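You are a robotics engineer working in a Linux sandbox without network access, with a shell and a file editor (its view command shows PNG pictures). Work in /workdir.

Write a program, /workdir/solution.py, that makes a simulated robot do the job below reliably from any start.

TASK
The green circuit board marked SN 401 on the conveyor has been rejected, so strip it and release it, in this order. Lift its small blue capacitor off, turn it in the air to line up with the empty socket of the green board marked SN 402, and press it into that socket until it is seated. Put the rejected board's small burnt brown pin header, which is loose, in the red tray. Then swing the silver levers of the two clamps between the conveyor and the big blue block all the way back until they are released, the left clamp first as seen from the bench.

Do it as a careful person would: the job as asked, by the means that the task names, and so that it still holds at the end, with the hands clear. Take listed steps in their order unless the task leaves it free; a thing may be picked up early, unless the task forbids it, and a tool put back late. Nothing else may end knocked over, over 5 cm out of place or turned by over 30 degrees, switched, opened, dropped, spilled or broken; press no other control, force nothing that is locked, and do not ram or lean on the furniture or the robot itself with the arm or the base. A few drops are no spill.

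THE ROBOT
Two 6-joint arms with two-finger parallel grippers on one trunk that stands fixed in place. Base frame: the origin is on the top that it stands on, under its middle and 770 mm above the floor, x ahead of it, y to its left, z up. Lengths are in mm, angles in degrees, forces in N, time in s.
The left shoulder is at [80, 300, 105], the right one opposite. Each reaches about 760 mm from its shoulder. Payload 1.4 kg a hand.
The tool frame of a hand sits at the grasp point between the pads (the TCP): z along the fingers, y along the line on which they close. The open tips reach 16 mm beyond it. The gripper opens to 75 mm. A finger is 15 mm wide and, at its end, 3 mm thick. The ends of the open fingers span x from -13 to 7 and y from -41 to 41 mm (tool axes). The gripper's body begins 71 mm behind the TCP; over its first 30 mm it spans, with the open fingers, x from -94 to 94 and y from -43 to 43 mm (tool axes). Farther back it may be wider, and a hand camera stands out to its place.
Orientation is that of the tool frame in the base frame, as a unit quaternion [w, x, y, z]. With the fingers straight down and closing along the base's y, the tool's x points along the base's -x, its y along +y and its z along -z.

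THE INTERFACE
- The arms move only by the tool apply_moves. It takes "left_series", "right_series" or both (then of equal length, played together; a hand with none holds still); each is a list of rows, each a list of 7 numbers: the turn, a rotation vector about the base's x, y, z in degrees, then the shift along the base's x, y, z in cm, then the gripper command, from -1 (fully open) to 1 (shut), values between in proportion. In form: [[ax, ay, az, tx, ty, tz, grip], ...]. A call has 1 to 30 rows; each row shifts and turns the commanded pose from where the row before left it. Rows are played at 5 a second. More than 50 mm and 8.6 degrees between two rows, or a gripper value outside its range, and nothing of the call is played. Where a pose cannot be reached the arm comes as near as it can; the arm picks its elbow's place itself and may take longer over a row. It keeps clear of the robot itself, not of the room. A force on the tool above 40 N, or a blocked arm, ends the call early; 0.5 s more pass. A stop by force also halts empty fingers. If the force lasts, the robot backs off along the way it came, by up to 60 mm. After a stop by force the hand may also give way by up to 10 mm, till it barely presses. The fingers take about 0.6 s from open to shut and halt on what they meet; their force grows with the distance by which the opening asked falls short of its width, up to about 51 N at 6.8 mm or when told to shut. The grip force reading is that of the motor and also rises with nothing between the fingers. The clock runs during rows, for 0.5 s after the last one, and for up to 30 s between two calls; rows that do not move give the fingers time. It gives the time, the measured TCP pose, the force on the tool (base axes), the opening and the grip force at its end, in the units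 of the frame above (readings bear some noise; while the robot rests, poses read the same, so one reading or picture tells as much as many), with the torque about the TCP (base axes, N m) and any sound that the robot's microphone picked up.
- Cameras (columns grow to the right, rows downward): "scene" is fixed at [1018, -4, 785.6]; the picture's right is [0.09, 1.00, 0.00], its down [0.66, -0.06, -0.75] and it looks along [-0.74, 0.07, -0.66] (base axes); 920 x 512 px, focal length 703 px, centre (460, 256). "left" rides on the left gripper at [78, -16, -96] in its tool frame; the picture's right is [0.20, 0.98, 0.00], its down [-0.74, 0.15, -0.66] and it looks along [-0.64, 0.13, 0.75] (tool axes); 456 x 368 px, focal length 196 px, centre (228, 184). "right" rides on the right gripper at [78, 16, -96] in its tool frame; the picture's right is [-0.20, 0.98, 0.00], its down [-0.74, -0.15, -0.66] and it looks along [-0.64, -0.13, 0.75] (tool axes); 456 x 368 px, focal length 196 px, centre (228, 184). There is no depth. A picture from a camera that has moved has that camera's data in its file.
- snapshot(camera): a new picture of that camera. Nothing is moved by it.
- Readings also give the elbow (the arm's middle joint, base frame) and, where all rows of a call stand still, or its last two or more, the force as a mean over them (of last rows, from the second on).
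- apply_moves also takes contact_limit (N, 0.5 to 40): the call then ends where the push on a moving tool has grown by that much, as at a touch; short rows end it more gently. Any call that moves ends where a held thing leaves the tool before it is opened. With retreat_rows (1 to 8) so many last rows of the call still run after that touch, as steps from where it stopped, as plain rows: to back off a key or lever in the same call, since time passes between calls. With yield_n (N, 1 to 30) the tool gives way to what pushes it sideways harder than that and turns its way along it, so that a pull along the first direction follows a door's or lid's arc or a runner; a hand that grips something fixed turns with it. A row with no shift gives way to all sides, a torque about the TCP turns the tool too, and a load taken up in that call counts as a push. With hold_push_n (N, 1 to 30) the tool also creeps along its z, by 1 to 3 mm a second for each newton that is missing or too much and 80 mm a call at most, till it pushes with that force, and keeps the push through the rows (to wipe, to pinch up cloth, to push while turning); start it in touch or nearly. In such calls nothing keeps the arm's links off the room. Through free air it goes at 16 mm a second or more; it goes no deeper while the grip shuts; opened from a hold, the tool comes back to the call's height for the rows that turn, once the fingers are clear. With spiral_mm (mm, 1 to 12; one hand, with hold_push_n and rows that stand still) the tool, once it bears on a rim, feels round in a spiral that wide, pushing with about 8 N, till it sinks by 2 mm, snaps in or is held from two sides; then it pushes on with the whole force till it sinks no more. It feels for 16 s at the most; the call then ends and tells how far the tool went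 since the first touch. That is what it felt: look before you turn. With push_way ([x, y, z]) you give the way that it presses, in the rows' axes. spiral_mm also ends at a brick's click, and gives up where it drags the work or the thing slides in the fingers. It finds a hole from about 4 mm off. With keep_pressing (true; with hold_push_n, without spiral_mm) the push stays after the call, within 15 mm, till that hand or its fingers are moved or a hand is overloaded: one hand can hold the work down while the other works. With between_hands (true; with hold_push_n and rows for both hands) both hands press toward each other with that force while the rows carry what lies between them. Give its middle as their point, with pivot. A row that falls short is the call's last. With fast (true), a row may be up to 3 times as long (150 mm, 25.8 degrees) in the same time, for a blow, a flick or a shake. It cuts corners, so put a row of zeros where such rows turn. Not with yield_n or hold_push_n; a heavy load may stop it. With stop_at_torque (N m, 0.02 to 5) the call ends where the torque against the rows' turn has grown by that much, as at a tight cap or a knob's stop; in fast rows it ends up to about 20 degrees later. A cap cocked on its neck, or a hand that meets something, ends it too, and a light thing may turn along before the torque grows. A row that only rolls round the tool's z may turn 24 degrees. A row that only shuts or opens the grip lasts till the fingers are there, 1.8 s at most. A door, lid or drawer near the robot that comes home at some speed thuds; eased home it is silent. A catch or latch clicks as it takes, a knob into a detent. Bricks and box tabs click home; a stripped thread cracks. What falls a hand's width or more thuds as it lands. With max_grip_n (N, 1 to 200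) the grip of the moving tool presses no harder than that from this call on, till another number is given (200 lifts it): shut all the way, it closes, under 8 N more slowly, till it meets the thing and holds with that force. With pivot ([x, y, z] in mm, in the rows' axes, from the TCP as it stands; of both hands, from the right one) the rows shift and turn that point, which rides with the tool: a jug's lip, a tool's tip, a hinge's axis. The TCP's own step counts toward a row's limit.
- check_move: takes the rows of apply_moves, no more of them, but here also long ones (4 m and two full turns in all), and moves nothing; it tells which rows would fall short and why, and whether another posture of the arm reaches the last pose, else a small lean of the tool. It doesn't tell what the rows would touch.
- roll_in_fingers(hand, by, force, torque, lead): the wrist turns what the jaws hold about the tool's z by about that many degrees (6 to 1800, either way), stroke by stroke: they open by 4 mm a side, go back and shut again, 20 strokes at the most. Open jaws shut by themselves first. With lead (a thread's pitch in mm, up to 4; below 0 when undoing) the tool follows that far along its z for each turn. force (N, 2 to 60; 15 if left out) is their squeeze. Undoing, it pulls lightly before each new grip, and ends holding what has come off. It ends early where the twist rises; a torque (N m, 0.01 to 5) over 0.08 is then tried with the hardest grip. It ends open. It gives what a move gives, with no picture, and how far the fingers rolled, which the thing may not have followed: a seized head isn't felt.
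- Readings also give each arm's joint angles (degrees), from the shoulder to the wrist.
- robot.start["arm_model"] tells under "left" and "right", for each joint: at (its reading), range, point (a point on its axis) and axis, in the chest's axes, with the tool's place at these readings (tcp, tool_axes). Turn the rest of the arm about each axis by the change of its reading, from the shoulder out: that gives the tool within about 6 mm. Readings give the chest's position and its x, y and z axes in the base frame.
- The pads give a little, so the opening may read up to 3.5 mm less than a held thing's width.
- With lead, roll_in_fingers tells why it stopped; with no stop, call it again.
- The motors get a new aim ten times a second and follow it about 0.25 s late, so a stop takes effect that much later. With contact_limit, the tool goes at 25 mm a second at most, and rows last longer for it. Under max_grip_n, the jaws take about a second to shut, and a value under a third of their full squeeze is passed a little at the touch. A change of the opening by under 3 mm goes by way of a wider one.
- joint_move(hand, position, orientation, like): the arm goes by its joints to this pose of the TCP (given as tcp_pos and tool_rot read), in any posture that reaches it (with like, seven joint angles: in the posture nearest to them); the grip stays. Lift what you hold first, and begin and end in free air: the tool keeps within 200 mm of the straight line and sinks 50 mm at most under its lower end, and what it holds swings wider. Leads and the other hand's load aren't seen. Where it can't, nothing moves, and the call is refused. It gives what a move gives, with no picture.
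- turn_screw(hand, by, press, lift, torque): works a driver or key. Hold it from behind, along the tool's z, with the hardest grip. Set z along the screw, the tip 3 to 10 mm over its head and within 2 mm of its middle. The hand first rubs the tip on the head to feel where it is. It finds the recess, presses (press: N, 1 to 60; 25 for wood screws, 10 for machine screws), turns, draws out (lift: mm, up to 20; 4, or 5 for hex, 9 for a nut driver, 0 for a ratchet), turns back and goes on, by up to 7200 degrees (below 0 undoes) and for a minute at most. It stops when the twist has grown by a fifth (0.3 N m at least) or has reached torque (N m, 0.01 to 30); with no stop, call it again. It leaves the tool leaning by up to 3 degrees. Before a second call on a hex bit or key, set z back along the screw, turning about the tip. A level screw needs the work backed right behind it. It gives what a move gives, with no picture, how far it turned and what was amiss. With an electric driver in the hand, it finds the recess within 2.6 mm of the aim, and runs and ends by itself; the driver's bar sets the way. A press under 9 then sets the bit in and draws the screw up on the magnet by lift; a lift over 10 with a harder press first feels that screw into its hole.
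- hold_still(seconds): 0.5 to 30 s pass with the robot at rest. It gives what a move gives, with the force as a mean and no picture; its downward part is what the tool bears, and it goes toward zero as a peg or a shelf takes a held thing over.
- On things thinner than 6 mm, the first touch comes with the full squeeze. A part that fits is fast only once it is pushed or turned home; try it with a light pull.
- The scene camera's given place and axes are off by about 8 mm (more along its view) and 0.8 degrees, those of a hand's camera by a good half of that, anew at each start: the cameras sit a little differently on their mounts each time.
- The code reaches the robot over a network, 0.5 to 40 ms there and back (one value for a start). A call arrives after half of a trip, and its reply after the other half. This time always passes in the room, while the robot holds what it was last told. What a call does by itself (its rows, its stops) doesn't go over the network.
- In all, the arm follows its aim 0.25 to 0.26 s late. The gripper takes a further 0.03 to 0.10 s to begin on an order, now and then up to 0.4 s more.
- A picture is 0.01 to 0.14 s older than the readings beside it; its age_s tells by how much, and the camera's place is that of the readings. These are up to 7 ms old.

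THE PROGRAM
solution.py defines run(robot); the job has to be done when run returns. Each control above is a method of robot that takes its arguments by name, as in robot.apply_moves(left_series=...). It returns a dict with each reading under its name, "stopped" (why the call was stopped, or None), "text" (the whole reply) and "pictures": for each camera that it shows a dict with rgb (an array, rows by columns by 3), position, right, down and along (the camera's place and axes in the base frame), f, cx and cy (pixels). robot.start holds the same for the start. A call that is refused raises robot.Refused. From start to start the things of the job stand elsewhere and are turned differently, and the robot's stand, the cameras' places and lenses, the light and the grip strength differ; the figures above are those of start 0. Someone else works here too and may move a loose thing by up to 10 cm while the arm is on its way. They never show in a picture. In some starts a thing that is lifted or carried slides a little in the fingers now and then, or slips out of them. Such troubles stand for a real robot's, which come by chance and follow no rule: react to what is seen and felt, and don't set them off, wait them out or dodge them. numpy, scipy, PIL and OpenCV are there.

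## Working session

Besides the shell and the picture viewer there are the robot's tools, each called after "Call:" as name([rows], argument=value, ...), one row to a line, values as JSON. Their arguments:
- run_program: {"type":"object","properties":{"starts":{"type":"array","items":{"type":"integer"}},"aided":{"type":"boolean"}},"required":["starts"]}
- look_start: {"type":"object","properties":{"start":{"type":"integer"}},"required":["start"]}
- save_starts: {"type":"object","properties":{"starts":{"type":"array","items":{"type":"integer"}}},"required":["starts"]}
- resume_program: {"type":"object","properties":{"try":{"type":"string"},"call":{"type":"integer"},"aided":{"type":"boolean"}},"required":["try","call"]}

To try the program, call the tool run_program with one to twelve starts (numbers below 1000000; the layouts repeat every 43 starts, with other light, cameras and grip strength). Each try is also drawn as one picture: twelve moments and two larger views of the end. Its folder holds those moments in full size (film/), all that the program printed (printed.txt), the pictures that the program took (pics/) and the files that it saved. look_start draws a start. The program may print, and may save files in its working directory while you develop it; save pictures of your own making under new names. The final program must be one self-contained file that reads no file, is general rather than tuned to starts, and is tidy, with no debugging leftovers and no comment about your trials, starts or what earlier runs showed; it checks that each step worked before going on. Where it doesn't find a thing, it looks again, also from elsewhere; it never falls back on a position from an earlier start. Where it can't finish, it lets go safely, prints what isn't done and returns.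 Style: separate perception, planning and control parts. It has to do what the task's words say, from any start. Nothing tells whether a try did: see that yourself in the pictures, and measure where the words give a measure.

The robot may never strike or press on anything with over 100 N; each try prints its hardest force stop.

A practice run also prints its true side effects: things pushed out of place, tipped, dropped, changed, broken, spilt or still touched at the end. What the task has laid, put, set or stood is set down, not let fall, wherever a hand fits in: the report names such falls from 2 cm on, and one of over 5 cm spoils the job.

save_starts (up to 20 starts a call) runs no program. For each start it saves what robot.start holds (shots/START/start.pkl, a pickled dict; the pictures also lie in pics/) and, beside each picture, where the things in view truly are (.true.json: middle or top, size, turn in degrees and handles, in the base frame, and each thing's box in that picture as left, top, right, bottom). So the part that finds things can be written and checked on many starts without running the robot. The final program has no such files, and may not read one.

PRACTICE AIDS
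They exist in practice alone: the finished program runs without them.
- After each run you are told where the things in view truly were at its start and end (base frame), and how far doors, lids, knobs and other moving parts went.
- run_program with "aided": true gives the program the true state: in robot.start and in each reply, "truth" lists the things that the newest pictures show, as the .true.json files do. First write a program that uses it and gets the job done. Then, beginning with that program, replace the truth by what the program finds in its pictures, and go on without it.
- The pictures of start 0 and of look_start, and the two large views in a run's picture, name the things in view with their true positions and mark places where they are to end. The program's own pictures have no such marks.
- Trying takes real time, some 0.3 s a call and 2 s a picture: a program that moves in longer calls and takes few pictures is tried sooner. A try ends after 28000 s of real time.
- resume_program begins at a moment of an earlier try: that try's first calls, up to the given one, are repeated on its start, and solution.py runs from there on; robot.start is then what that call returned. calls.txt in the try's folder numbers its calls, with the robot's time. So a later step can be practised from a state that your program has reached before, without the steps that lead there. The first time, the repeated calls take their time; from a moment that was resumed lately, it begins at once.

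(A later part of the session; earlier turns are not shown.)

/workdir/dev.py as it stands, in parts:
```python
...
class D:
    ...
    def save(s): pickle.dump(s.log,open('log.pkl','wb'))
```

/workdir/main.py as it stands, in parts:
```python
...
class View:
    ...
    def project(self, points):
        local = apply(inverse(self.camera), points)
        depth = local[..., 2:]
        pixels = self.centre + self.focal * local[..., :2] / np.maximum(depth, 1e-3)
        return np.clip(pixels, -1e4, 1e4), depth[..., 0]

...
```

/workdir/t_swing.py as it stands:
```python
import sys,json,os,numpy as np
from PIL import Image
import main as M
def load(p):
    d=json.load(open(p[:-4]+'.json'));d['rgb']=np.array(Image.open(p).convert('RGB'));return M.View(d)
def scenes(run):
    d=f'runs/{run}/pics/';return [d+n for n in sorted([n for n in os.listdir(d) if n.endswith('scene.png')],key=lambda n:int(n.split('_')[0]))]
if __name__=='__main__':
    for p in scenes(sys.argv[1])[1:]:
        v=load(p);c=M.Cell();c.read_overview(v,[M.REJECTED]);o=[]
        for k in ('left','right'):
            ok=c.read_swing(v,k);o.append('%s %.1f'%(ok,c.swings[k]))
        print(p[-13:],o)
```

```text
truly, at the end (base frame, mm): blue capacitor middle [212.0, 163.0, 13.0], turned -14.0 degrees; board SN 402 socket top [212.0, 164.0, 2.0], turned 166.0 degrees; burnt pin header middle [253.0, 2.0, 10.0], turned -169.0 degrees; reject tray middle [255.0, -1.0, 16.0], turned -169.0 degrees; left swing clamp middle [614.0, 151.0, 199.0], turned to -0.0 degrees (shut 0.0, open 58.0); right swing clamp middle [614.0, 23.0, 198.0], turned to -0.0 degrees (shut 0.0, open 58.0); stop button middle [195.0, -630.0, 60.0], slid to -0.0 (shut 0.0, open 3.0); lamp switch middle [280.0, -495.0, 65.0],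 turned to 0.0 degrees (shut 0.0, open 90.0); forward button middle [195.0, -690.0, 60.0], slid to -0.0 (shut 0.0, open 3.0); tester lid middle [150.0, 710.0, 94.0], turned to -0.0 degrees (shut 0.0, open 100.0); emergency stop switch middle [215.0, -790.0, 79.0], slid to 0.0 (shut 0.0, open 8.0); test button middle [-2.0, 615.0, 65.0], slid to -0.0 (shut 0.0, open 3.0); board carrier middle [524.0, 609.0, 156.0], turned -90.0 degrees
truly, parts that move: left swing clamp turns from 0 (shut) to 58 (open) degrees: 58 at the start, -0 to 58 on the way, -0 at the end; right swing clamp turns from 0 (shut) to 58 (open) degrees: 58 at the start, -0 to 58 on the way, -0 at the end; left clamp piston slides from 0 (shut) to 4 (open) mm: 1.6 at the start, -0 to 1.6 on the way, -0 at the end; lamp switch turns from 0 (shut) to 90 (open) degrees: 0 at the start, 0 to 0 on the way, 0 at the end; tester lid turns from 0 (shut) to 100 (open) degrees: -0 at the start, -0 to -0 on the way, -0 at the end; tester power switch turns from 0 (shut) to 90 (open) degrees: 0 at the start, 0 to 0 on the way, 0 at the end; test button slides from 0 (shut) to 3 (open) mm: -0 at the start, -0 to -0 on the way, -0 at the end; left socket contact slides from 0 (shut) to 2 (open) mm: -0 at the start, -0 to -0 on the way, -0 at the end
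All steps are done.

start 171: the program ran to its end; ended at 297 s after 145 calls; force stops 0; side effects: none; picture: runs/045_start171/film.png
truly, at the start (base frame, mm): blue capacitor middle [524.0, 74.0, 174.0], turned -48.0 degrees; board SN 402 socket top [285.0, 81.0, 2.0], turned 153.0 degrees; burnt pin header middle [495.0, 74.0, 162.0], turned -90.0 degrees; reject tray middle [258.0, -100.0, 16.0], turned -148.0 degrees; left swing clamp middle [594.0, 137.0, 199.0], turned to 58.0 degrees (shut 0.0, open 58.0); right swing clamp middle [594.0, 9.0, 198.0], turned to 58.0 degrees (shut 0.0, open 58.0); board carrier middle [524.0, -426.0, 156.0], turned -90.0 degrees; left clamp piston middle [568.0, 142.0, 169.0], slid to 1.6 (shut 0.0, open 4.0); circuit board middle [524.0, 74.0, 159.0], turned -90.0 degrees; board carrier middle [524.0, 74.0, 156.0], turned -90.0 degrees; circuit board middle [285.0, 81.0, 4.0], turned 153.0 degrees; right clamp piston middle [568.0, 15.0, 169.0], slid to 1.6 (shut 0.0, open 4.0); board carrier middle [524.0, 609.0, 156.0], turned -90.0 degrees
truly, at the end (base frame, mm): blue capacitor middle [290.0, 74.0, 13.0], turned -27.0 degrees; board SN 402 socket top [290.0, 74.0, 2.0], turned 153.0 degrees; burnt pin header middle [254.0, -94.0, 10.0], turned -147.0 degrees; reject tray middle [258.0, -100.0, 16.0], turned -148.0 degrees; left swing clamp middle [614.0, 151.0, 199.0], turned to -0.0 degrees (shut 0.0, open 58.0); right swing clamp middle [614.0, 23.0, 198.0], turned to 0.0 degrees (shut 0.0, open 58.0); stop button middle [195.0, -630.0, 60.0], slid to -0.0 (shut 0.0, open 3.0); tester lid middle [150.0, 710.0, 94.0], turned to -0.0 degrees (shut 0.0, open 100.0); forward button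 middle [195.0, -690.0, 60.0], slid to -0.0 (shut 0.0, open 3.0); test button middle [-2.0, 615.0, 65.0], slid to -0.0 (shut 0.0, open 3.0); emergency stop switch middle [215.0, -790.0, 79.0], slid to 0.0 (shut 0.0, open 8.0); board carrier middle [524.0, 609.0, 156.0], turned -90.0 degrees; tester power switch middle [-5.0, 800.0, 70.0], turned to 0.0 degrees (shut 0.0, open 90.0); board tester cord middle [157.0, 936.0, 10.0]
truly, parts that move: left swing clamp turns from 0 (shut) to 58 (open) degrees: 58 at the start, -0 to 58 on the way, -0 at the end; right swing clamp turns from 0 (shut) to 58 (open) degrees: 58 at the start, -0 to 58 on the way, 0 at the end; left clamp piston slides from 0 (shut) to 4 (open) mm: 1.6 at the start, -0 to 1.6 on the way, -0 at the end; right clamp piston slides from 0 (shut) to 4 (open) mm: 1.6 at the start, -0 to 1.6 on the way, -0 at the end; tester lid turns from 0 (shut) to 100 (open) degrees: -0 at the start, -0 to -0 on the way, -0 at the end; test button slides from 0 (shut) to 3 (open) mm: -0 at the start, -0 to -0 on the way, -0 at the end; tester power switch turns from 0 (shut) to 90 (open) degrees: 0 at the start, 0 to 0 on the way, 0 at the end; main switch turns from 0 (shut) to 90 (open) degrees: 90 at the start, 90 to 90 on the way, 90 at the end
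All steps are done.

start 520: the program ran to its end; ended at 309 s after 146 calls; force stops 0; side effects: none; picture: runs/045_start520/film.png
truly, at the start (base frame, mm): blue capacitor middle [574.0, 74.0, 174.0], turned -48.0 degrees; board SN 402 socket top [262.0, 141.0, 2.0], turned 149.0 degrees; burnt pin header middle [545.0, 74.0, 162.0], turned -90.0 degrees; reject tray middle [247.0, -155.0, 16.0], turned -159.0 degrees; left swing clamp middle [644.0, 137.0, 199.0], turned to 58.0 degrees (shut 0.0, open 58.0); right swing clamp middle [644.0, 9.0, 198.0], turned to 58.0 degrees (shut 0.0, open 58.0); board carrier middle [574.0, -426.0, 156.0], turned -90.0 degrees; circuit board middle [262.0, 141.0, 4.0], turned 149.0 degrees; main switch middle [255.0, -495.0, 65.0], turned to 90.0 degrees (shut 0.0, open 90.0); left clamp piston middle [618.0, 142.0, 169.0], slid to 1.6 (shut 0.0, open 4.0); small pin header middle [675.0, -358.0, 165.0], turned -115.0 degrees; board carrier middle [574.0, 74.0, 156.0], turned -90.0 degrees; circuit board middle [574.0, 74.0, 159.0], turned -90.0 degrees; small pin header middle [678.0, -382.0, 165.0], turned -68.0 degrees; small pin header middle [681.0, -406.0, 165.0], turned -71.0 degrees; small pin header middle [675.0, -430.0, 165.0], turned -74.0 degrees
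truly, at the end (base frame, mm): blue capacitor middle [262.0, 134.0, 13.0], turned -32.0 degrees; board SN 402 socket top [262.0, 134.0, 2.0], turned 148.0 degrees; burnt pin header middle [250.0, -161.0, 10.0], turned -158.0 degrees; reject tray middle [247.0, -155.0, 16.0], turned -159.0 degrees; left swing clamp middle [664.0, 151.0, 199.0], turned to -0.0 degrees (shut 0.0, open 58.0); right swing clamp middle [664.0, 23.0, 198.0], turned to 0.3 degrees (shut 0.0, open 58.0); reverse button middle [245.0, -570.0, 60.0], slid to -0.0 (shut 0.0, open 3.0); stop button middle [245.0, -630.0, 60.0], slid to -0.0 (shut 0.0, open 3.0); main switch middle [255.0, -495.0, 65.0], turned to 90.0 degrees (shut 0.0, open 90.0); forward button middle [245.0, -690.0, 60.0], slid to -0.0 (shut 0.0, open 3.0); lamp switch middle [330.0, -495.0, 65.0], turned to 0.0 degrees (shut 0.0, open 90.0); emergency stop switch middle [265.0, -790.0, 79.0], slid to 0.0 (shut 0.0, open 8.0); measure button middle [7.0, -640.0, 41.0], slid to -0.0 (shut 0.0, open 3.0); board carrier middle [574.0, -426.0, 156.0], turned -90.0 degrees
truly, parts that move: left swing clamp turns from 0 (shut) to 58 (open) degrees: 58 at the start, -0 to 58 on the way, -0 at the end; right swing clamp turns from 0 (shut) to 58 (open) degrees: 58 at the start, -0 to 58 on the way, 0.3 at the end; main switch turns from 0 (shut) to 90 (open) degrees: 90 at the start, 90 to 90 on the way, 90 at the end; left clamp piston slides from 0 (shut) to 4 (open) mm: 1.6 at the start, -0 to 1.6 on the way, -0 at the end; measure button slides from 0 (shut) to 3 (open) mm: -0 at the start, -0 to -0 on the way, -0 at the end; emergency stop switch slides from 0 (shut) to 8 (open) mm: 0 at the start, 0 to 0 on the way, 0 at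 the end; reverse button slides from 0 (shut) to 3 (open) mm: -0 at the start, -0 to -0 on the way, -0 at the end; stop button slides from 0 (shut) to 3 (open) mm: -0 at the start, -0 to -0 on the way, -0 at the end
All steps are done.

start 521: the program ran to its end; ended at 298 s after 144 calls; force stops 0; side effects: none; picture: runs/045_start521/film.png
truly, at the start (base frame, mm): blue capacitor middle [524.0, 74.0, 174.0], turned -48.0 degrees; board SN 402 socket top [227.0, 428.0, 2.0], turned 59.0 degrees; burnt pin header middle [495.0, 74.0, 162.0], turned -90.0 degrees; reject tray middle [266.0, 185.0, 16.0], turned 6.0 degrees; left swing clamp middle [594.0, 137.0, 199.0], turned to 58.0 degrees (shut 0.0, open 58.0); right swing clamp middle [594.0, 9.0, 198.0], turned to 58.0 degrees (shut 0.0, open 58.0); board carrier middle [524.0, -426.0, 156.0], turned -90.0 degrees; left clamp piston middle [568.0, 142.0, 169.0], slid to 1.6 (shut 0.0, open 4.0); circuit board middle [227.0, 428.0, 4.0], turned 59.0 degrees; circuit board middle [524.0, 74.0, 159.0], turned -90.0 degrees; board carrier middle [524.0, 74.0, 156.0], turned -90.0 degrees; right clamp piston middle [568.0, 15.0, 169.0], slid to 1.6 (shut 0.0, open 4.0); board carrier middle [524.0, 609.0, 156.0], turned -90.0 degrees
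truly, at the end (base frame, mm): blue capacitor middle [235.0, 430.0, 13.0], turned 58.0 degrees; board SN 402 socket top [235.0, 430.0, 2.0], turned 58.0 degrees; burnt pin header middle [266.0, 184.0, 10.0], turned -177.0 degrees; reject tray middle [266.0, 185.0, 16.0], turned 6.0 degrees; left swing clamp middle [614.0, 151.0, 199.0], turned to 0.1 degrees (shut 0.0, open 58.0); right swing clamp middle [614.0, 23.0, 198.0], turned to -0.0 degrees (shut 0.0, open 58.0); tester lid middle [150.0, 710.0, 94.0], turned to -0.0 degrees (shut 0.0, open 100.0); forward button middle [195.0, -690.0, 60.0], slid to -0.0 (shut 0.0, open 3.0); test button middle [-2.0, 615.0, 65.0], slid to -0.0 (shut 0.0, open 3.0); emergency stop switch middle [215.0, -790.0, 79.0], slid to 0.0 (shut 0.0, open 8.0); circuit board middle [235.0, 430.0, 4.0], turned 58.0 degrees; tester power switch middle [-5.0, 800.0, 70.0], turned to 0.0 degrees (shut 0.0, open 90.0); board carrier middle [524.0, 609.0, 156.0], turned -90.0 degrees; board tester cord middle [157.0, 936.0, 10.0]; board tester plug middle [288.0, 980.0, 95.0], turned -90.0 degrees
truly, parts that move: left swing clamp turns from 0 (shut) to 58 (open) degrees: 58 at the start, -0 to 58 on the way, 0.1 at the end; right swing clamp turns from 0 (shut) to 58 (open) degrees: 58 at the start, -0 to 58 on the way, -0 at the end; left clamp piston slides from 0 (shut) to 4 (open) mm: 1.6 at the start, -0 to 1.6 on the way, -0 at the end; right clamp piston slides from 0 (shut) to 4 (open) mm: 1.6 at the start, -0 to 1.6 on the way, -0 at the end; tester lid turns from 0 (shut) to 100 (open) degrees: -0 at the start, -0 to -0 on the way, -0 at the end; test button slides from 0 (shut) to 3 (open) mm: -0 at the start, -0 to -0 on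 the way, -0 at the end; tester power switch turns from 0 (shut) to 90 (open) degrees: 0 at the start, 0 to 0 on the way, 0 at the end; main switch turns from 0 (shut) to 90 (open) degrees: 90 at the start, 90 to 90 on the way, 90 at the end
All steps are done.

start 522: the program ran to its end; ended at 263 s after 132 calls; force stops 0; side effects: none; picture: runs/045_start522/film.png
truly, at the start (base frame, mm): blue capacitor middle [574.0, 24.0, 174.0], turned -48.0 degrees; board SN 402 socket top [331.0, 223.0, 2.0], turned 132.0 degrees; burnt pin header middle [545.0, 24.0, 162.0], turned -90.0 degrees; reject tray middle [259.0, -116.0, 16.0], turned 35.0 degrees; left swing clamp middle [644.0, 87.0, 199.0], turned to 58.0 degrees (shut 0.0, open 58.0); right swing clamp middle [644.0, -41.0, 198.0], turned to 58.0 degrees (shut 0.0, open 58.0); circuit board middle [331.0, 223.0, 4.0], turned 132.0 degrees; left socket contact middle [348.0, 204.0, 4.0], slid to -0.0 (shut 0.0, open 2.0); board carrier middle [574.0, -476.0, 156.0], turned -90.0 degrees; left clamp piston middle [618.0, 92.0, 169.0], slid to 1.6 (shut 0.0, open 4.0); board carrier middle [574.0, 559.0, 156.0], turned -90.0 degrees; circuit board middle [574.0, 24.0, 159.0], turned -90.0 degrees; board carrier middle [574.0, 24.0, 156.0], turned -90.0 degrees; tester lid middle [200.0, 660.0, 94.0], turned to -0.0 degrees (shut 0.0, open 100.0); test button middle [48.0, 565.0, 65.0], slid to -0.0 (shut 0.0, open 3.0)
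truly, at the end (base frame, mm): blue capacitor middle [338.0, 221.0, 13.0], turned -49.0 degrees; board SN 402 socket top [337.0, 221.0, 2.0], turned 131.0 degrees; burnt pin header middle [261.0, -125.0, 10.0], turned -146.0 degrees; reject tray middle [259.0, -116.0, 16.0], turned 35.0 degrees; left swing clamp middle [664.0, 101.0, 199.0], turned to -0.0 degrees (shut 0.0, open 58.0); right swing clamp middle [664.0, -27.0, 198.0], turned to 0.0 degrees (shut 0.0, open 58.0); tester lid middle [200.0, 660.0, 94.0], turned to -0.0 degrees (shut 0.0, open 100.0); reverse button middle [245.0, -620.0, 60.0], slid to -0.0 (shut 0.0, open 3.0); test button middle [48.0, 565.0, 65.0], slid to -0.0 (shut 0.0, open 3.0); stop button middle [245.0, -680.0, 60.0], slid to -0.0 (shut 0.0, open 3.0); forward button middle [245.0, -740.0, 60.0], slid to -0.0 (shut 0.0, open 3.0); tester power switch middle [45.0, 750.0, 70.0], turned to 0.0 degrees (shut 0.0, open 90.0); measure button middle [7.0, -690.0, 41.0], slid to -0.0 (shut 0.0, open 3.0); emergency stop switch middle [265.0, -840.0, 79.0], slid to 0.0 (shut 0.0, open 8.0); board tester cord middle [207.0, 886.0, 10.0]; board carrier middle [574.0, 559.0, 156.0], turned -90.0 degrees
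truly, parts that move: left swing clamp turns from 0 (shut) to 58 (open) degrees: 58 at the start, -0 to 58 on the way, -0 at the end; right swing clamp turns from 0 (shut) to 58 (open) degrees: 58 at the start, 0 to 58 on the way, 0 at the end; left socket contact slides from 0 (shut) to 2 (open) mm: -0 at the start, -0 to -0 on the way, -0 at the end; left clamp piston slides from 0 (shut) to 4 (open) mm: 1.6 at the start, -0 to 1.6 on the way, -0 at the end; tester lid turns from 0 (shut) to 100 (open) degrees: -0 at the start, -0 to -0 on the way, -0 at the end; test button slides from 0 (shut) to 3 (open) mm: -0 at the start, -0 to -0 on the way, -0 at the end; tester power switch turns from 0 (shut) to 90 (open) degrees: 0 at the start, 0 to 0 on the way, 0 at the end; main switch turns from 0 (shut) to 90 (open) degrees: 90 at the start, 90 to 90 on the way, 90 at the end
All steps are done.

start 523: the program ran to its end; ended at 296 s after 144 calls; force stops 0; side effects: none; picture: runs/045_start523/film.png
truly, at the start (base frame, mm): blue capacitor middle [524.0, 74.0, 174.0], turned -48.0 degrees; board SN 402 socket top [209.0, 142.0, 2.0], turned -1.0 degrees; burnt pin header middle [495.0, 74.0, 162.0], turned -90.0 degrees; reject tray middle [272.0, -89.0, 16.0], turned 37.0 degrees; left swing clamp middle [594.0, 137.0, 199.0], turned to 58.0 degrees (shut 0.0, open 58.0); right swing clamp middle [594.0, 9.0, 198.0], turned to 58.0 degrees (shut 0.0, open 58.0); board carrier middle [524.0, -426.0, 156.0], turned -90.0 degrees; left clamp piston middle [568.0, 142.0, 169.0], slid to 1.6 (shut 0.0, open 4.0); circuit board middle [524.0, 74.0, 159.0], turned -90.0 degrees; board carrier middle [524.0, 74.0, 156.0], turned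 -90.0 degrees; circuit board middle [209.0, 142.0, 4.0], turned -1.0 degrees; main switch middle [205.0, -495.0, 65.0], turned to 90.0 degrees (shut 0.0, open 90.0); right clamp piston middle [568.0, 15.0, 169.0], slid to 1.6 (shut 0.0, open 4.0); board carrier middle [524.0, 609.0, 156.0], turned -90.0 degrees
truly, at the end (base frame, mm): blue capacitor middle [214.0, 138.0, 13.0], turned -1.0 degrees; board SN 402 socket top [214.0, 138.0, 2.0], turned -1.0 degrees; burnt pin header middle [274.0, -93.0, 10.0], turned -142.0 degrees; reject tray middle [272.0, -89.0, 16.0], turned 37.0 degrees; left swing clamp middle [614.0, 151.0, 199.0], turned to -0.0 degrees (shut 0.0, open 58.0); right swing clamp middle [614.0, 23.0, 198.0], turned to 0.2 degrees (shut 0.0, open 58.0); main switch middle [205.0, -495.0, 65.0], turned to 90.0 degrees (shut 0.0, open 90.0); stop button middle [195.0, -630.0, 60.0], slid to -0.0 (shut 0.0, open 3.0); tester lid middle [150.0, 710.0, 94.0], turned to -0.0 degrees (shut 0.0, open 100.0); forward button middle [195.0, -690.0, 60.0], slid to -0.0 (shut 0.0, open 3.0); test button middle [-2.0, 615.0, 65.0], slid to -0.0 (shut 0.0, open 3.0); emergency stop switch middle [215.0, -790.0, 79.0], slid to 0.0 (shut 0.0, open 8.0); tester power switch middle [-5.0, 800.0, 70.0], turned to 0.0 degrees (shut 0.0, open 90.0); board carrier middle [524.0, 609.0, 156.0], turned -90.0 degrees; board carrier middle [524.0, -426.0, 156.0], turned -90.0 degrees; board tester cord middle [157.0, 936.0, 10.0]
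truly, parts that move: left swing clamp turns from 0 (shut) to 58 (open) degrees: 58 at the start, -0 to 58 on the way, -0 at the end; right swing clamp turns from 0 (shut) to 58 (open) degrees: 58 at the start, -0 to 58 on the way, 0.2 at the end; left clamp piston slides from 0 (shut) to 4 (open) mm: 1.6 at the start, -0 to 1.6 on the way, -0 at the end; main switch turns from 0 (shut) to 90 (open) degrees: 90 at the start, 90 to 90 on the way, 90 at the end; right clamp piston slides from 0 (shut) to 4 (open) mm: 1.6 at the start, -0 to 1.6 on the way, -0 at the end; tester lid turns from 0 (shut) to 100 (open) degrees: -0 at the start, -0 to -0 on the way, -0 at the end; tester power switch turns from 0 (shut) to 90 (open) degrees: 0 at the start, 0 to 0 on the way, 0 at the end; test button slides from 0 (shut) to 3 (open) mm: -0 at the start, -0 to -0 on the way, -0 at the end
All steps are done.
```

```bash
cd /workdir; awk '{printf "%s:%s%s ", $1,$2,($4=="snapshot"?"*":"")}' runs/045_start163/calls.txt | cut -d' ' -f104- ; echo; python3 t_swing.py 045_start163; python3 - <<'E'
from PIL import Image, ImageDraw
import os,numpy as np
import main as M
from t_swing import load
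d='runs/045_start163/pics/'
n=sorted([x for x in os.listdir(d) if x.endswith('.png')],key=lambda x:int(x.split('_')[0]))[-9:]
W=Image.new('RGB',(456*3,368*3))
for i,x in enumerate(n):
    im=Image.open(d+x).convert('RGB')
    if 'scene' in x:
        u,v=load(d+x).project(np.array([[610,60,195.]]))[0][0]
        im=im.crop((int(u)-114,int(v)-92,int(u)+114,int(v)+92))
    else: im=im.crop((114,70,342,254))
    im=im.resize((456,368),Image.LANCZOS);ImageDraw.Draw(im).text((4,4),x,fill=(255,255,0));W.paste(im,(456*(i%3),368*(i//3)))
W.save('/tmp/q.png')
E
```

```text
104:214.0 105:218.9 106:218.9* 107:221.5* 108:227.6 109:232.8 110:232.8* 111:236.0 112:236.0* 113:240.4 114:240.4* 115:246.3 116:246.3* 117:253.6 118:253.6* 119:258.4 120:258.4* 121:261.3 122:261.3* 123:264.4 124:264.4* 125:268.9 126:271.4 127:271.4* 128:273.7 129:273.7* 130:276.4 131:277.1 132:278.0 133:279.0 134:281.7 135:287.0 136:287.0* 137:296.2 138:296.2* 139:300.3 140:303.6 141:303.6* 142:310.1 

004_scene.png ['True 58.0', 'True 58.0']
072_scene.png ['True 58.0', 'True 58.0']
100_scene.png ['True 58.0', 'True 58.0']
131_scene.png ['True 1.5', 'True 58.0']
132_scene.png ['True 1.5', 'True 58.0']
165_scene.png ['True 0.0', 'True 10.1']
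```

View /tmp/q.png

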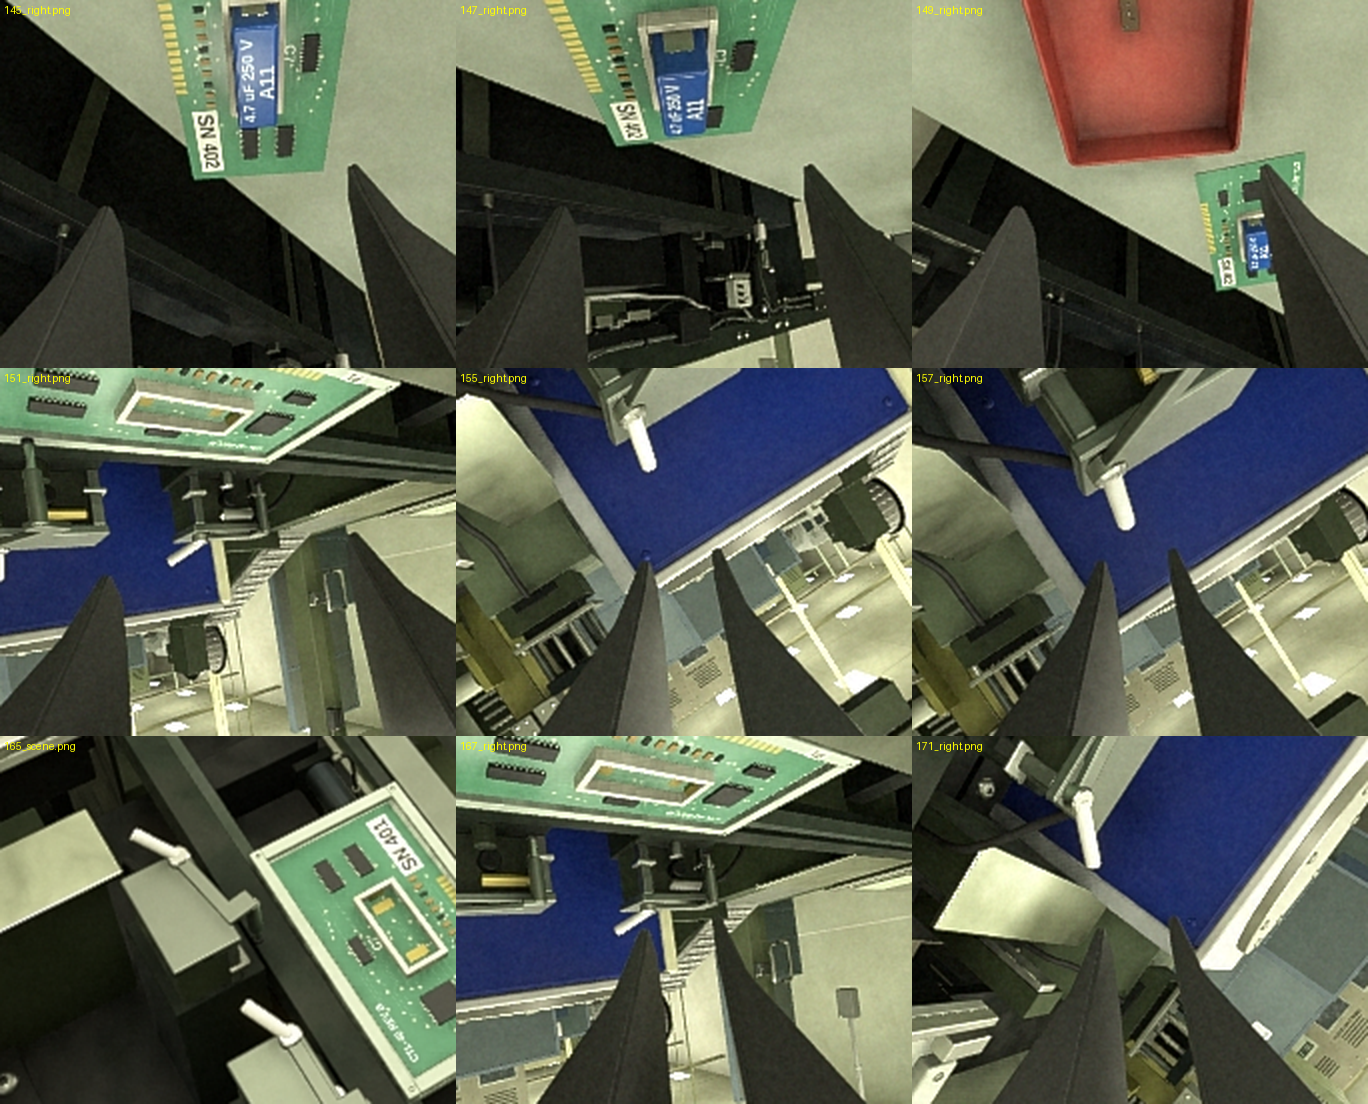

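```bash
cd /workdir && ls && cat src/r_job.py
```

```text
__pycache__
armerr.pkl
armerr.py
armerr.txt
ba.py
ba2.py
before.py
build.sh
cams007.pkl
dev.py
dev_solution.py
drops.json
e1.py
e2.py
e3.py
e4.py
e5.py
e6.py
e7.py
e8.py
ed.py
exp.py
exp_solution.py
fing.pkl
fing.py
g.sh
good_0.py
good_1.py
good_2.py
good_3.py
good_4.py
good_5.py
good_6.py
harness.py
kin.py
later
lev.pkl
main.py
mont.py
old
pics
rej_scene.pkl
runs
shots
show.py
showlog.py
solution.py
src
start0
summ.py
sweep.py
swing_res.pkl
swing_set.pkl
t1.py
t10.py
t11.py
t12.py
t13.py
t14.py
t15.py
t16.py
t17.py
t2.py
t20.py
t21.py
t22.py
t23.py
t24.py
t25.py
t26.py
t27.py
t28.py
t29.py
t3.py
t30.py
t31.py
t32.py
t33.py
t34.py
t35.py
t36.py
t37.py
t38.py
t39.py
t4.py
t40.py
t41.py
t42.py
t43.py
t44.py
t45.py
t46.py
t47.py
t48.py
t49.py
t5.py
t50.py
t6.py
t7.py
t8.py
t9.py
t_swing.py
t_swing2.py
t_swing3.py
t_swing4.py
t_swing5.py
truth.py
v
viz.py


MOST_SEARCHES = 3


class Job:
    """The steps of the task. Each looks, acts, and looks again until it sees that it is done."""

    def __init__(self, robot):
        self.rig = Rig(robot)
        self.cell, self.places = self.rig.cell, self.rig.cell.places

    def persist(self, attempt, tries, allowance=0.0):
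        """Repeat an attempt until it reports success, or until several whole searches have been in vain.

        Where no plan is found, make do with less room.
        """
        self.rig.allowance = allowance
        vain_searches = 0
        for _ in range(tries):
            try:
                if attempt():
                    return
            except Trouble as trouble:
                vain_searches += isinstance(trouble, NotFound)
                if vain_searches == MOST_SEARCHES:
                    raise
                print(f"Trying again: {trouble}.")
                if isinstance(trouble, NoPlan):
                    self.rig.allowance = min(self.rig.allowance + 0.25, MOST_ALLOWANCE)
        raise Trouble("it did not work in several tries")

    # Moving a small part

    def move(self, thing, finished):
        """Take a part to its target, through stopovers if need be, until `finished` says so."""

        def attempt():
            hand = self.rig.active
            try:
                if not hand.load:
                    hand = self.rig.locate(thing)
                    if finished(hand):
                        return True
                    hand = self.fetch(thing, hand)
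                self.deliver(hand)
            except Dropped as drop:
                self.cell.note_fall(thing, drop.position)
                raise
            return False

        self.persist(attempt, 24)

    def fetch(self, thing, seeker):
        """Pick a part up with the hand that suits best, and give that hand."""
        for sides in (self.rig.hands, None):
            picks = (plan_picks(self.rig.space_for, sides or [seeker.side], thing, self.cell, targets_for)
                     or plan_picks(self.rig.space_for, sides or [seeker.side], thing, self.cell, stops_for))
            if not picks:
                raise NoPlan(f"no hand can take {thing.name} where it lies")
            _, side, grasp = picks[0]
            if side == seeker.side:
                break
            seeker = self.rig.locate(thing, self.rig.hands[side])
        self.pick(seeker, thing, grasp)
        return seeker

    def pick(self, hand, thing, grasp):
        """Come down on a part, following it by sight, and lift it."""

        def way():
            return approach(levelled(self.places[thing]) @ grasp.tool)

        def track():
            planned = self.places[thing]
            view = self.rig.observe(hand, thing, planned[:3, 3])
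            ease = self.rig.space_for(hand.side, hand.opening, thing).ease(way()[None])[0]
            if thing.shift(planned, self.places[thing]) > 15 or ease < 0:
                raise Trouble(f"{thing.name} is not where it was")
            return view

        hand.set_opening(opening_for(grasp.width))
        for height in (0, 30):
            self.rig.travel(hand, raised(way()[0], height))
            if track():
                break
        else:
            raise Trouble(f"{thing.name} is not where it was")
        try:
            hand.glide(way()[1])
            track()
            self.cell.handled.add(thing)
            hand.settle(way()[2], 1.5, 3)
            hand.set_opening(0)
            if not hand.grips(grasp.width):
                hand.set_opening(opening_for(grasp.width))
                raise Trouble(f"the fingers did not get hold of {thing.name}")
            if thing is CAPACITOR:
                self.rig.observe(hand, thing, self.places[thing][:3, 3])
            origin = self.places.pop(thing)
            hand.load = Load(thing, squared(inverse(hand.tool) @ origin), grasp.width, origin)
            if thing is CAPACITOR and self.cell.bearer(origin[:3, 3]) is SPARE:
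                self.check_loose(hand)
        finally:
            self.back_out(hand)

    def check_loose(self, hand):
        """Lift the capacitor a little off SN 402, and put it back if the board comes along."""
        grip, board = hand.goal, self.places[SPARE]
        hand.glide(raised(grip, 12), speed=30)
        view = hand.look()
        stays, follows = (fit_model([view], BOARD, raised(board, height), [2] * 6, 5) for height in (0, 12))
        if follows.count > stays.count:
            hand.glide(grip, speed=20)
            self.let_go(hand)
            raise Trouble(f"{CAPACITOR.name} is fast in its socket")

    def back_out(self, hand):
        hand.glide(*approach(hand.goal)[1::-1])

    def watch_load(self, hand, view, board):
        """See how the capacitor lies in the fingers, for it may have slid. `board` is where SN 402 shows."""
        blockers = [(BOARD, inverse(hand.tool) @ board)]
        fit = fit_held(view.within(hand.tool), CAPACITOR, hand.load.held, hand.opening, blockers)
        if fit.support > 0.5:
            hand.load = hand.load._replace(held=fit.pose)

    def placing(self, hand):
        """The best pose at its target for what a hand holds, or None if it reaches none."""
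        thing = hand.load.thing
        targets, costs = targets_for(thing, self.cell, hand.load.origin)
        best, _ = plan_placing(self.rig.space_for(hand.side, opening_for(hand.load.width)), hand.load.held,
                               targets, costs)
        return None if best is None else targets[best]

    def deliver(self, hand):
        """Carry a part to its target, turning it on the way, or to a stopover for a new grasp."""
        thing = hand.load.thing
        home = SPARE if thing is CAPACITOR else TRAY
        target = self.placing(hand) if hand.load.misses < 2 else None
        if target is not None and roll_of(hand.load.origin):
            self.set_down(hand, target)
            return
        if target is not None:
            lookout = raised(approach(target @ inverse(hand.load.held))[0], 40)
            if self.rig.space_of(hand).ease(lookout[None, None], 25, False)[0] > FEASIBLE:
                self.rig.travel(hand, lookout)
            self.rig.end_visit(SPARE)
            view = self.rig.observe(hand, home, self.places[home][:3, 3], 150)
            if not view:
                self.rig.locate(home, hand)
            elif thing is CAPACITOR:
                self.watch_load(hand, view, self.places[SPARE])
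            target = self.placing(hand)
        if target is None:
            self.stop_over(hand)
        elif thing is CAPACITOR:
            self.insert(hand, inverse(self.places[SPARE]) @ target)
        else:
            self.set_down(hand, target, TRAY)

    def stop_over(self, hand):
        """Set a part down where it can be taken anew, or else where it came from."""
        stop = plan_stopover(self.rig.space_for, hand.side, hand.load, self.cell)
        self.set_down(hand, hand.load.origin if stop is None else stop)

    def set_down(self, hand, place, container=None):
        series = approach(place @ inverse(hand.load.held))
        self.rig.travel(hand, series[0])
        if container:
            planned = self.places[container]
            self.rig.observe(hand, container, planned[:3, 3], 150)
            if apart(planned, self.places[container]) > 25:
                raise Trouble(f"{container.name} is not where it was")
        try:
            hand.glide(*series[1:], speed=40)
            self.let_go(hand)
        finally:
            self.back_out(hand)

    def let_go(self, hand):
        load, hand.load = hand.load, None
        place = hand.tool @ load.held
        self.places[load.thing] = levelled(place) @ rolled(roll_of(place))
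        hand.set_opening(load.width + 8 if load.thing is HEADER else opening_for(load.width))

    # The capacitor

    def insert(self, hand, seat):
        """Line the capacitor up over the socket by sight, and work it in with one corner first."""
        space = self.rig.space_for(hand.side, hand.opening)
        way = plan_entry(space, self.places[SPARE], seat, hand.load.held)
        if way is None:
            raise NoPlan(f"the {hand.side} hand has no way into the socket")

        def tools():
            return self.places[SPARE] @ way @ inverse(hand.load.held)

        def line_up():
            before = tools()[0]
            view = self.rig.observe(hand, SPARE, self.places[SPARE][:3, 3])
            if not view:
                raise Trouble(f"{SPARE.name} is not where it was")
            self.watch_load(hand, view, self.places[SPARE])
            if apart(before, tools()[0]) > 8 and space.ease(tools()[None, :4])[0] < 0:
                raise Trouble(f"{CAPACITOR.name} has slid in the fingers")

        self.rig.travel(hand, tools()[0])
        try:
            line_up()
            hand.glide(tools()[1], speed=30)
            line_up()
            hand.settle(tools()[2], 1.2, 2)
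            self.rig.end_visit(SPARE)
            if self.load_heights(hand).min() > SOCKET_HEIGHT - 0.7:
                hand.load = hand.load._replace(misses=hand.load.misses + 1)
                raise Trouble(f"{CAPACITOR.name} has missed the socket")
            hand.glide(*tools()[3:], speed=15)
            hand.relax()
            self.let_go(hand)
        finally:
            self.back_out(hand)

    def load_heights(self, hand):
        """How high above SN 402 the lower corners of the held capacitor are seen to be."""
        view = hand.look()
        board = self.cell.find_board(view, SPARE, None, hand.tool[:3, 3], 0)
        board = self.places[SPARE] if board is None else board
        self.watch_load(hand, view, board)
        corners = list(itertools.product((-25, 25), (-9.5, 9.5), [-11]))
        return apply(inverse(board) @ hand.tool @ hand.load.held, corners)[:, 2]

    def measure_seat(self, hand):
        """How much higher the capacitor stands than when it is seated, as seen from two sides."""
        seated = apply(SEAT, CAPACITOR.corners)[:, 2].max()
        views = []
        for aside in (-45, 45, 0):
            view = self.rig.visit(hand, SPARE, self.places[SPARE][:3, 3], 60, 35, aside)
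            if view:
                views.append(view.within(self.places[SPARE]))
            if len(views) == 2:
                fit = fit_in_socket(views, inverse(self.places[SPARE]) @ self.places[CAPACITOR])
                if fit.support > 0.55:
                    self.places[CAPACITOR] = self.places[SPARE] @ fit.pose
                    return apply(fit.pose, CAPACITOR.corners)[:, 2].max() - seated
        raise Trouble(f"{CAPACITOR.name} cannot be made out in its socket")

    def bearing_pose(self, hand):
        """Where the shut fingers of a hand bear on the seated capacitor."""
        top = apply(self.places[SPARE] @ SEAT, [0, 0, 11])
        tool = plan_press(self.rig.space_for(hand.side, 0, CAPACITOR), top)
        if tool is None:
            raise NoPlan(f"the {hand.side} hand cannot press on {CAPACITOR.name}")
        return tool

    def press(self, hand):
        """Press on the middle of the capacitor's top, with the other hand if need be. Gives the hand."""
        try:
            self.bearing_pose(hand)
        except NoPlan:
            self.bearing_pose(self.rig.other(hand))
            hand = self.rig.locate(SPARE, self.rig.other(hand))
        hand.set_opening(0)
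        self.rig.travel(hand, raised(self.bearing_pose(hand), 35))
        if not self.rig.observe(hand, SPARE, self.places[SPARE][:3, 3]):
            raise Trouble(f"{SPARE.name} is not where it was")
        try:
            hand.settle(raised(self.bearing_pose(hand), 9), 1.5, 2)
            free = hand.force[2]
            hand.nudge([0, 0, -10], speed=15)
            for _ in range(6):
                if hand.force[2] - free > 18:
                    break
                hand.nudge([0, 0, -1.5])
        finally:
            self.rig.end_visit(SPARE)
            self.back_out(hand)
        return hand

    def capacitor_seated(self, hand):
        """If the capacitor is in the socket, press it home; tells whether it is seated then."""
        offset = inverse(self.places[SPARE]) @ self.places[CAPACITOR]
        if np.linalg.norm(offset[:2, 3]) > 12 or abs(wrap(yaw_of(offset), 180)) > 8 or roll_of(offset):
            return False
        rise = self.measure_seat(self.press(hand))
        if 1.5 < rise < 4.5:
            raise Trouble(f"{CAPACITOR.name} still stands {rise:.1f} mm too high")
        return rise <= 1.5

    def move_capacitor(self):
        self.rig.survey()
        self.move(CAPACITOR, self.capacitor_seated)

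    # The header

    def header_in_tray(self, hand):
        if self.places[HEADER][2, 3] > CONVEYOR_HEIGHT / 2:
            return False
        self.rig.locate(TRAY, hand)
        return self.cell.bearer(self.places[HEADER][:3, 3]) is TRAY

    def move_header(self):
        self.rig.overview(TRAY)
        self.move(HEADER, self.header_in_tray)

    # The clamps

    def read_lever(self, hand, clamp, swing_known):
        """Look at a lever from where a hand is, and note where it is. Tells whether it was seen."""
        view = hand.look()
        self.rig.register(hand, view, REJECTED, None, 0)
        return self.cell.read_lever(view, clamp, swing_known)

    def face_lever(self, clamp, swing_known):
        """Bring the hand that suits best before a lever and find it. Gives the hand and its swing."""
        located = None
        for _ in range(4):
            swing = plan_swing(self.rig.space_for, self.cell, clamp, located)
            if swing is None or swing.side == located:
                break
            located = self.rig.locate(REJECTED, self.rig.hands[swing.side]).side
        if swing is None or swing.side != located:
            raise NoPlan(f"no hand can swing the {clamp} lever")
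        hand = self.rig.hands[located]
        hand.set_opening(LEVER_OPENING)
        planned = self.cell.swings[clamp]
        before = lever_approach(swing_grips(swing, self.cell, clamp, [planned])[0])[0]
        for height in (0, 25, 50):
            self.rig.travel(hand, raised(before, height))
            if self.read_lever(hand, clamp, swing_known):
                return hand, swing
        raise Trouble(f"the {clamp} lever was not found")

    def swing_lever(self, hand, clamp, swing):
        """Take hold of a lever, the hand standing before it, and swing it back to its stop."""

        def grips():
            return swing_grips(swing, self.cell, clamp, np.linspace(self.cell.swings[clamp], 0, 12))

        try:
            hand.glide(lever_approach(grips()[0])[1])
            self.read_lever(hand, clamp, swing_known=True)
            hand.settle(grips()[0], 2, 2)
            hand.set_opening(0)
            if not hand.grips(ROD_THICKNESS):
                raise Trouble(f"the fingers did not get hold of the {clamp} lever")
            hand.glide(*grips()[1:], speed=50)
            self.cell.swings[clamp] = 0.0
            hand.pull(pull_direction(self.cell, clamp), 24, 33)
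            hand.relax()
        finally:
            self.rig.end_visit(REJECTED)
            hand.set_opening(LEVER_OPENING)
            hand.glide(*lever_approach(hand.goal)[1::-1])

    def release(self, clamp):
        """Swing a lever back until it is seen to stand at its stop.

        Before a lever is swung anew, the hand's camera reads its angle for itself.
        """
        swings_made = 0

        def released():
            return self.cell.swings[clamp] < 2.5 * max(swings_made, 1)

        def attempt():
            nonlocal swings_made
            seen = self.rig.overview_lever(clamp)
            if seen and released():
                return True
            hand, swing = self.face_lever(clamp, swing_known=seen and not swings_made)
            if released():
                return True
            self.swing_lever(hand, clamp, swing)
            swings_made += 1
            return False

        self.persist(attempt, 8, MOST_ALLOWANCE)

    # The end

    def withdraw(self):
        """Set down what is still held, and take both arms out of the way."""
        for hand in (self.rig.active, self.rig.other(self.rig.active)):

            def attempt():
                if hand.load:
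                    self.stop_over(hand)
                self.rig.park(hand)
                return True

            try:
                self.persist(attempt, 4)
            except Trouble:
                print(f"The {hand.side} arm could not be withdrawn.")


def run(robot):
    job = Job(robot)
    steps = [("seat the capacitor in SN 402", job.move_capacitor),
             ("put the header in the red tray", job.move_header),
             ("release the left clamp", lambda: job.release("left")),
             ("release the right clamp", lambda: job.release("right"))]
    for number, (name, step) in enumerate(steps):
        try:
            step()
        except Trouble as trouble:
            print(f"Could not {name}: {trouble}.")
            print("Not done: " + "; ".join(name for name, _ in steps[number:]) + ".")
            break
    else:
        print("All steps are done.")
    job.withdraw()
```

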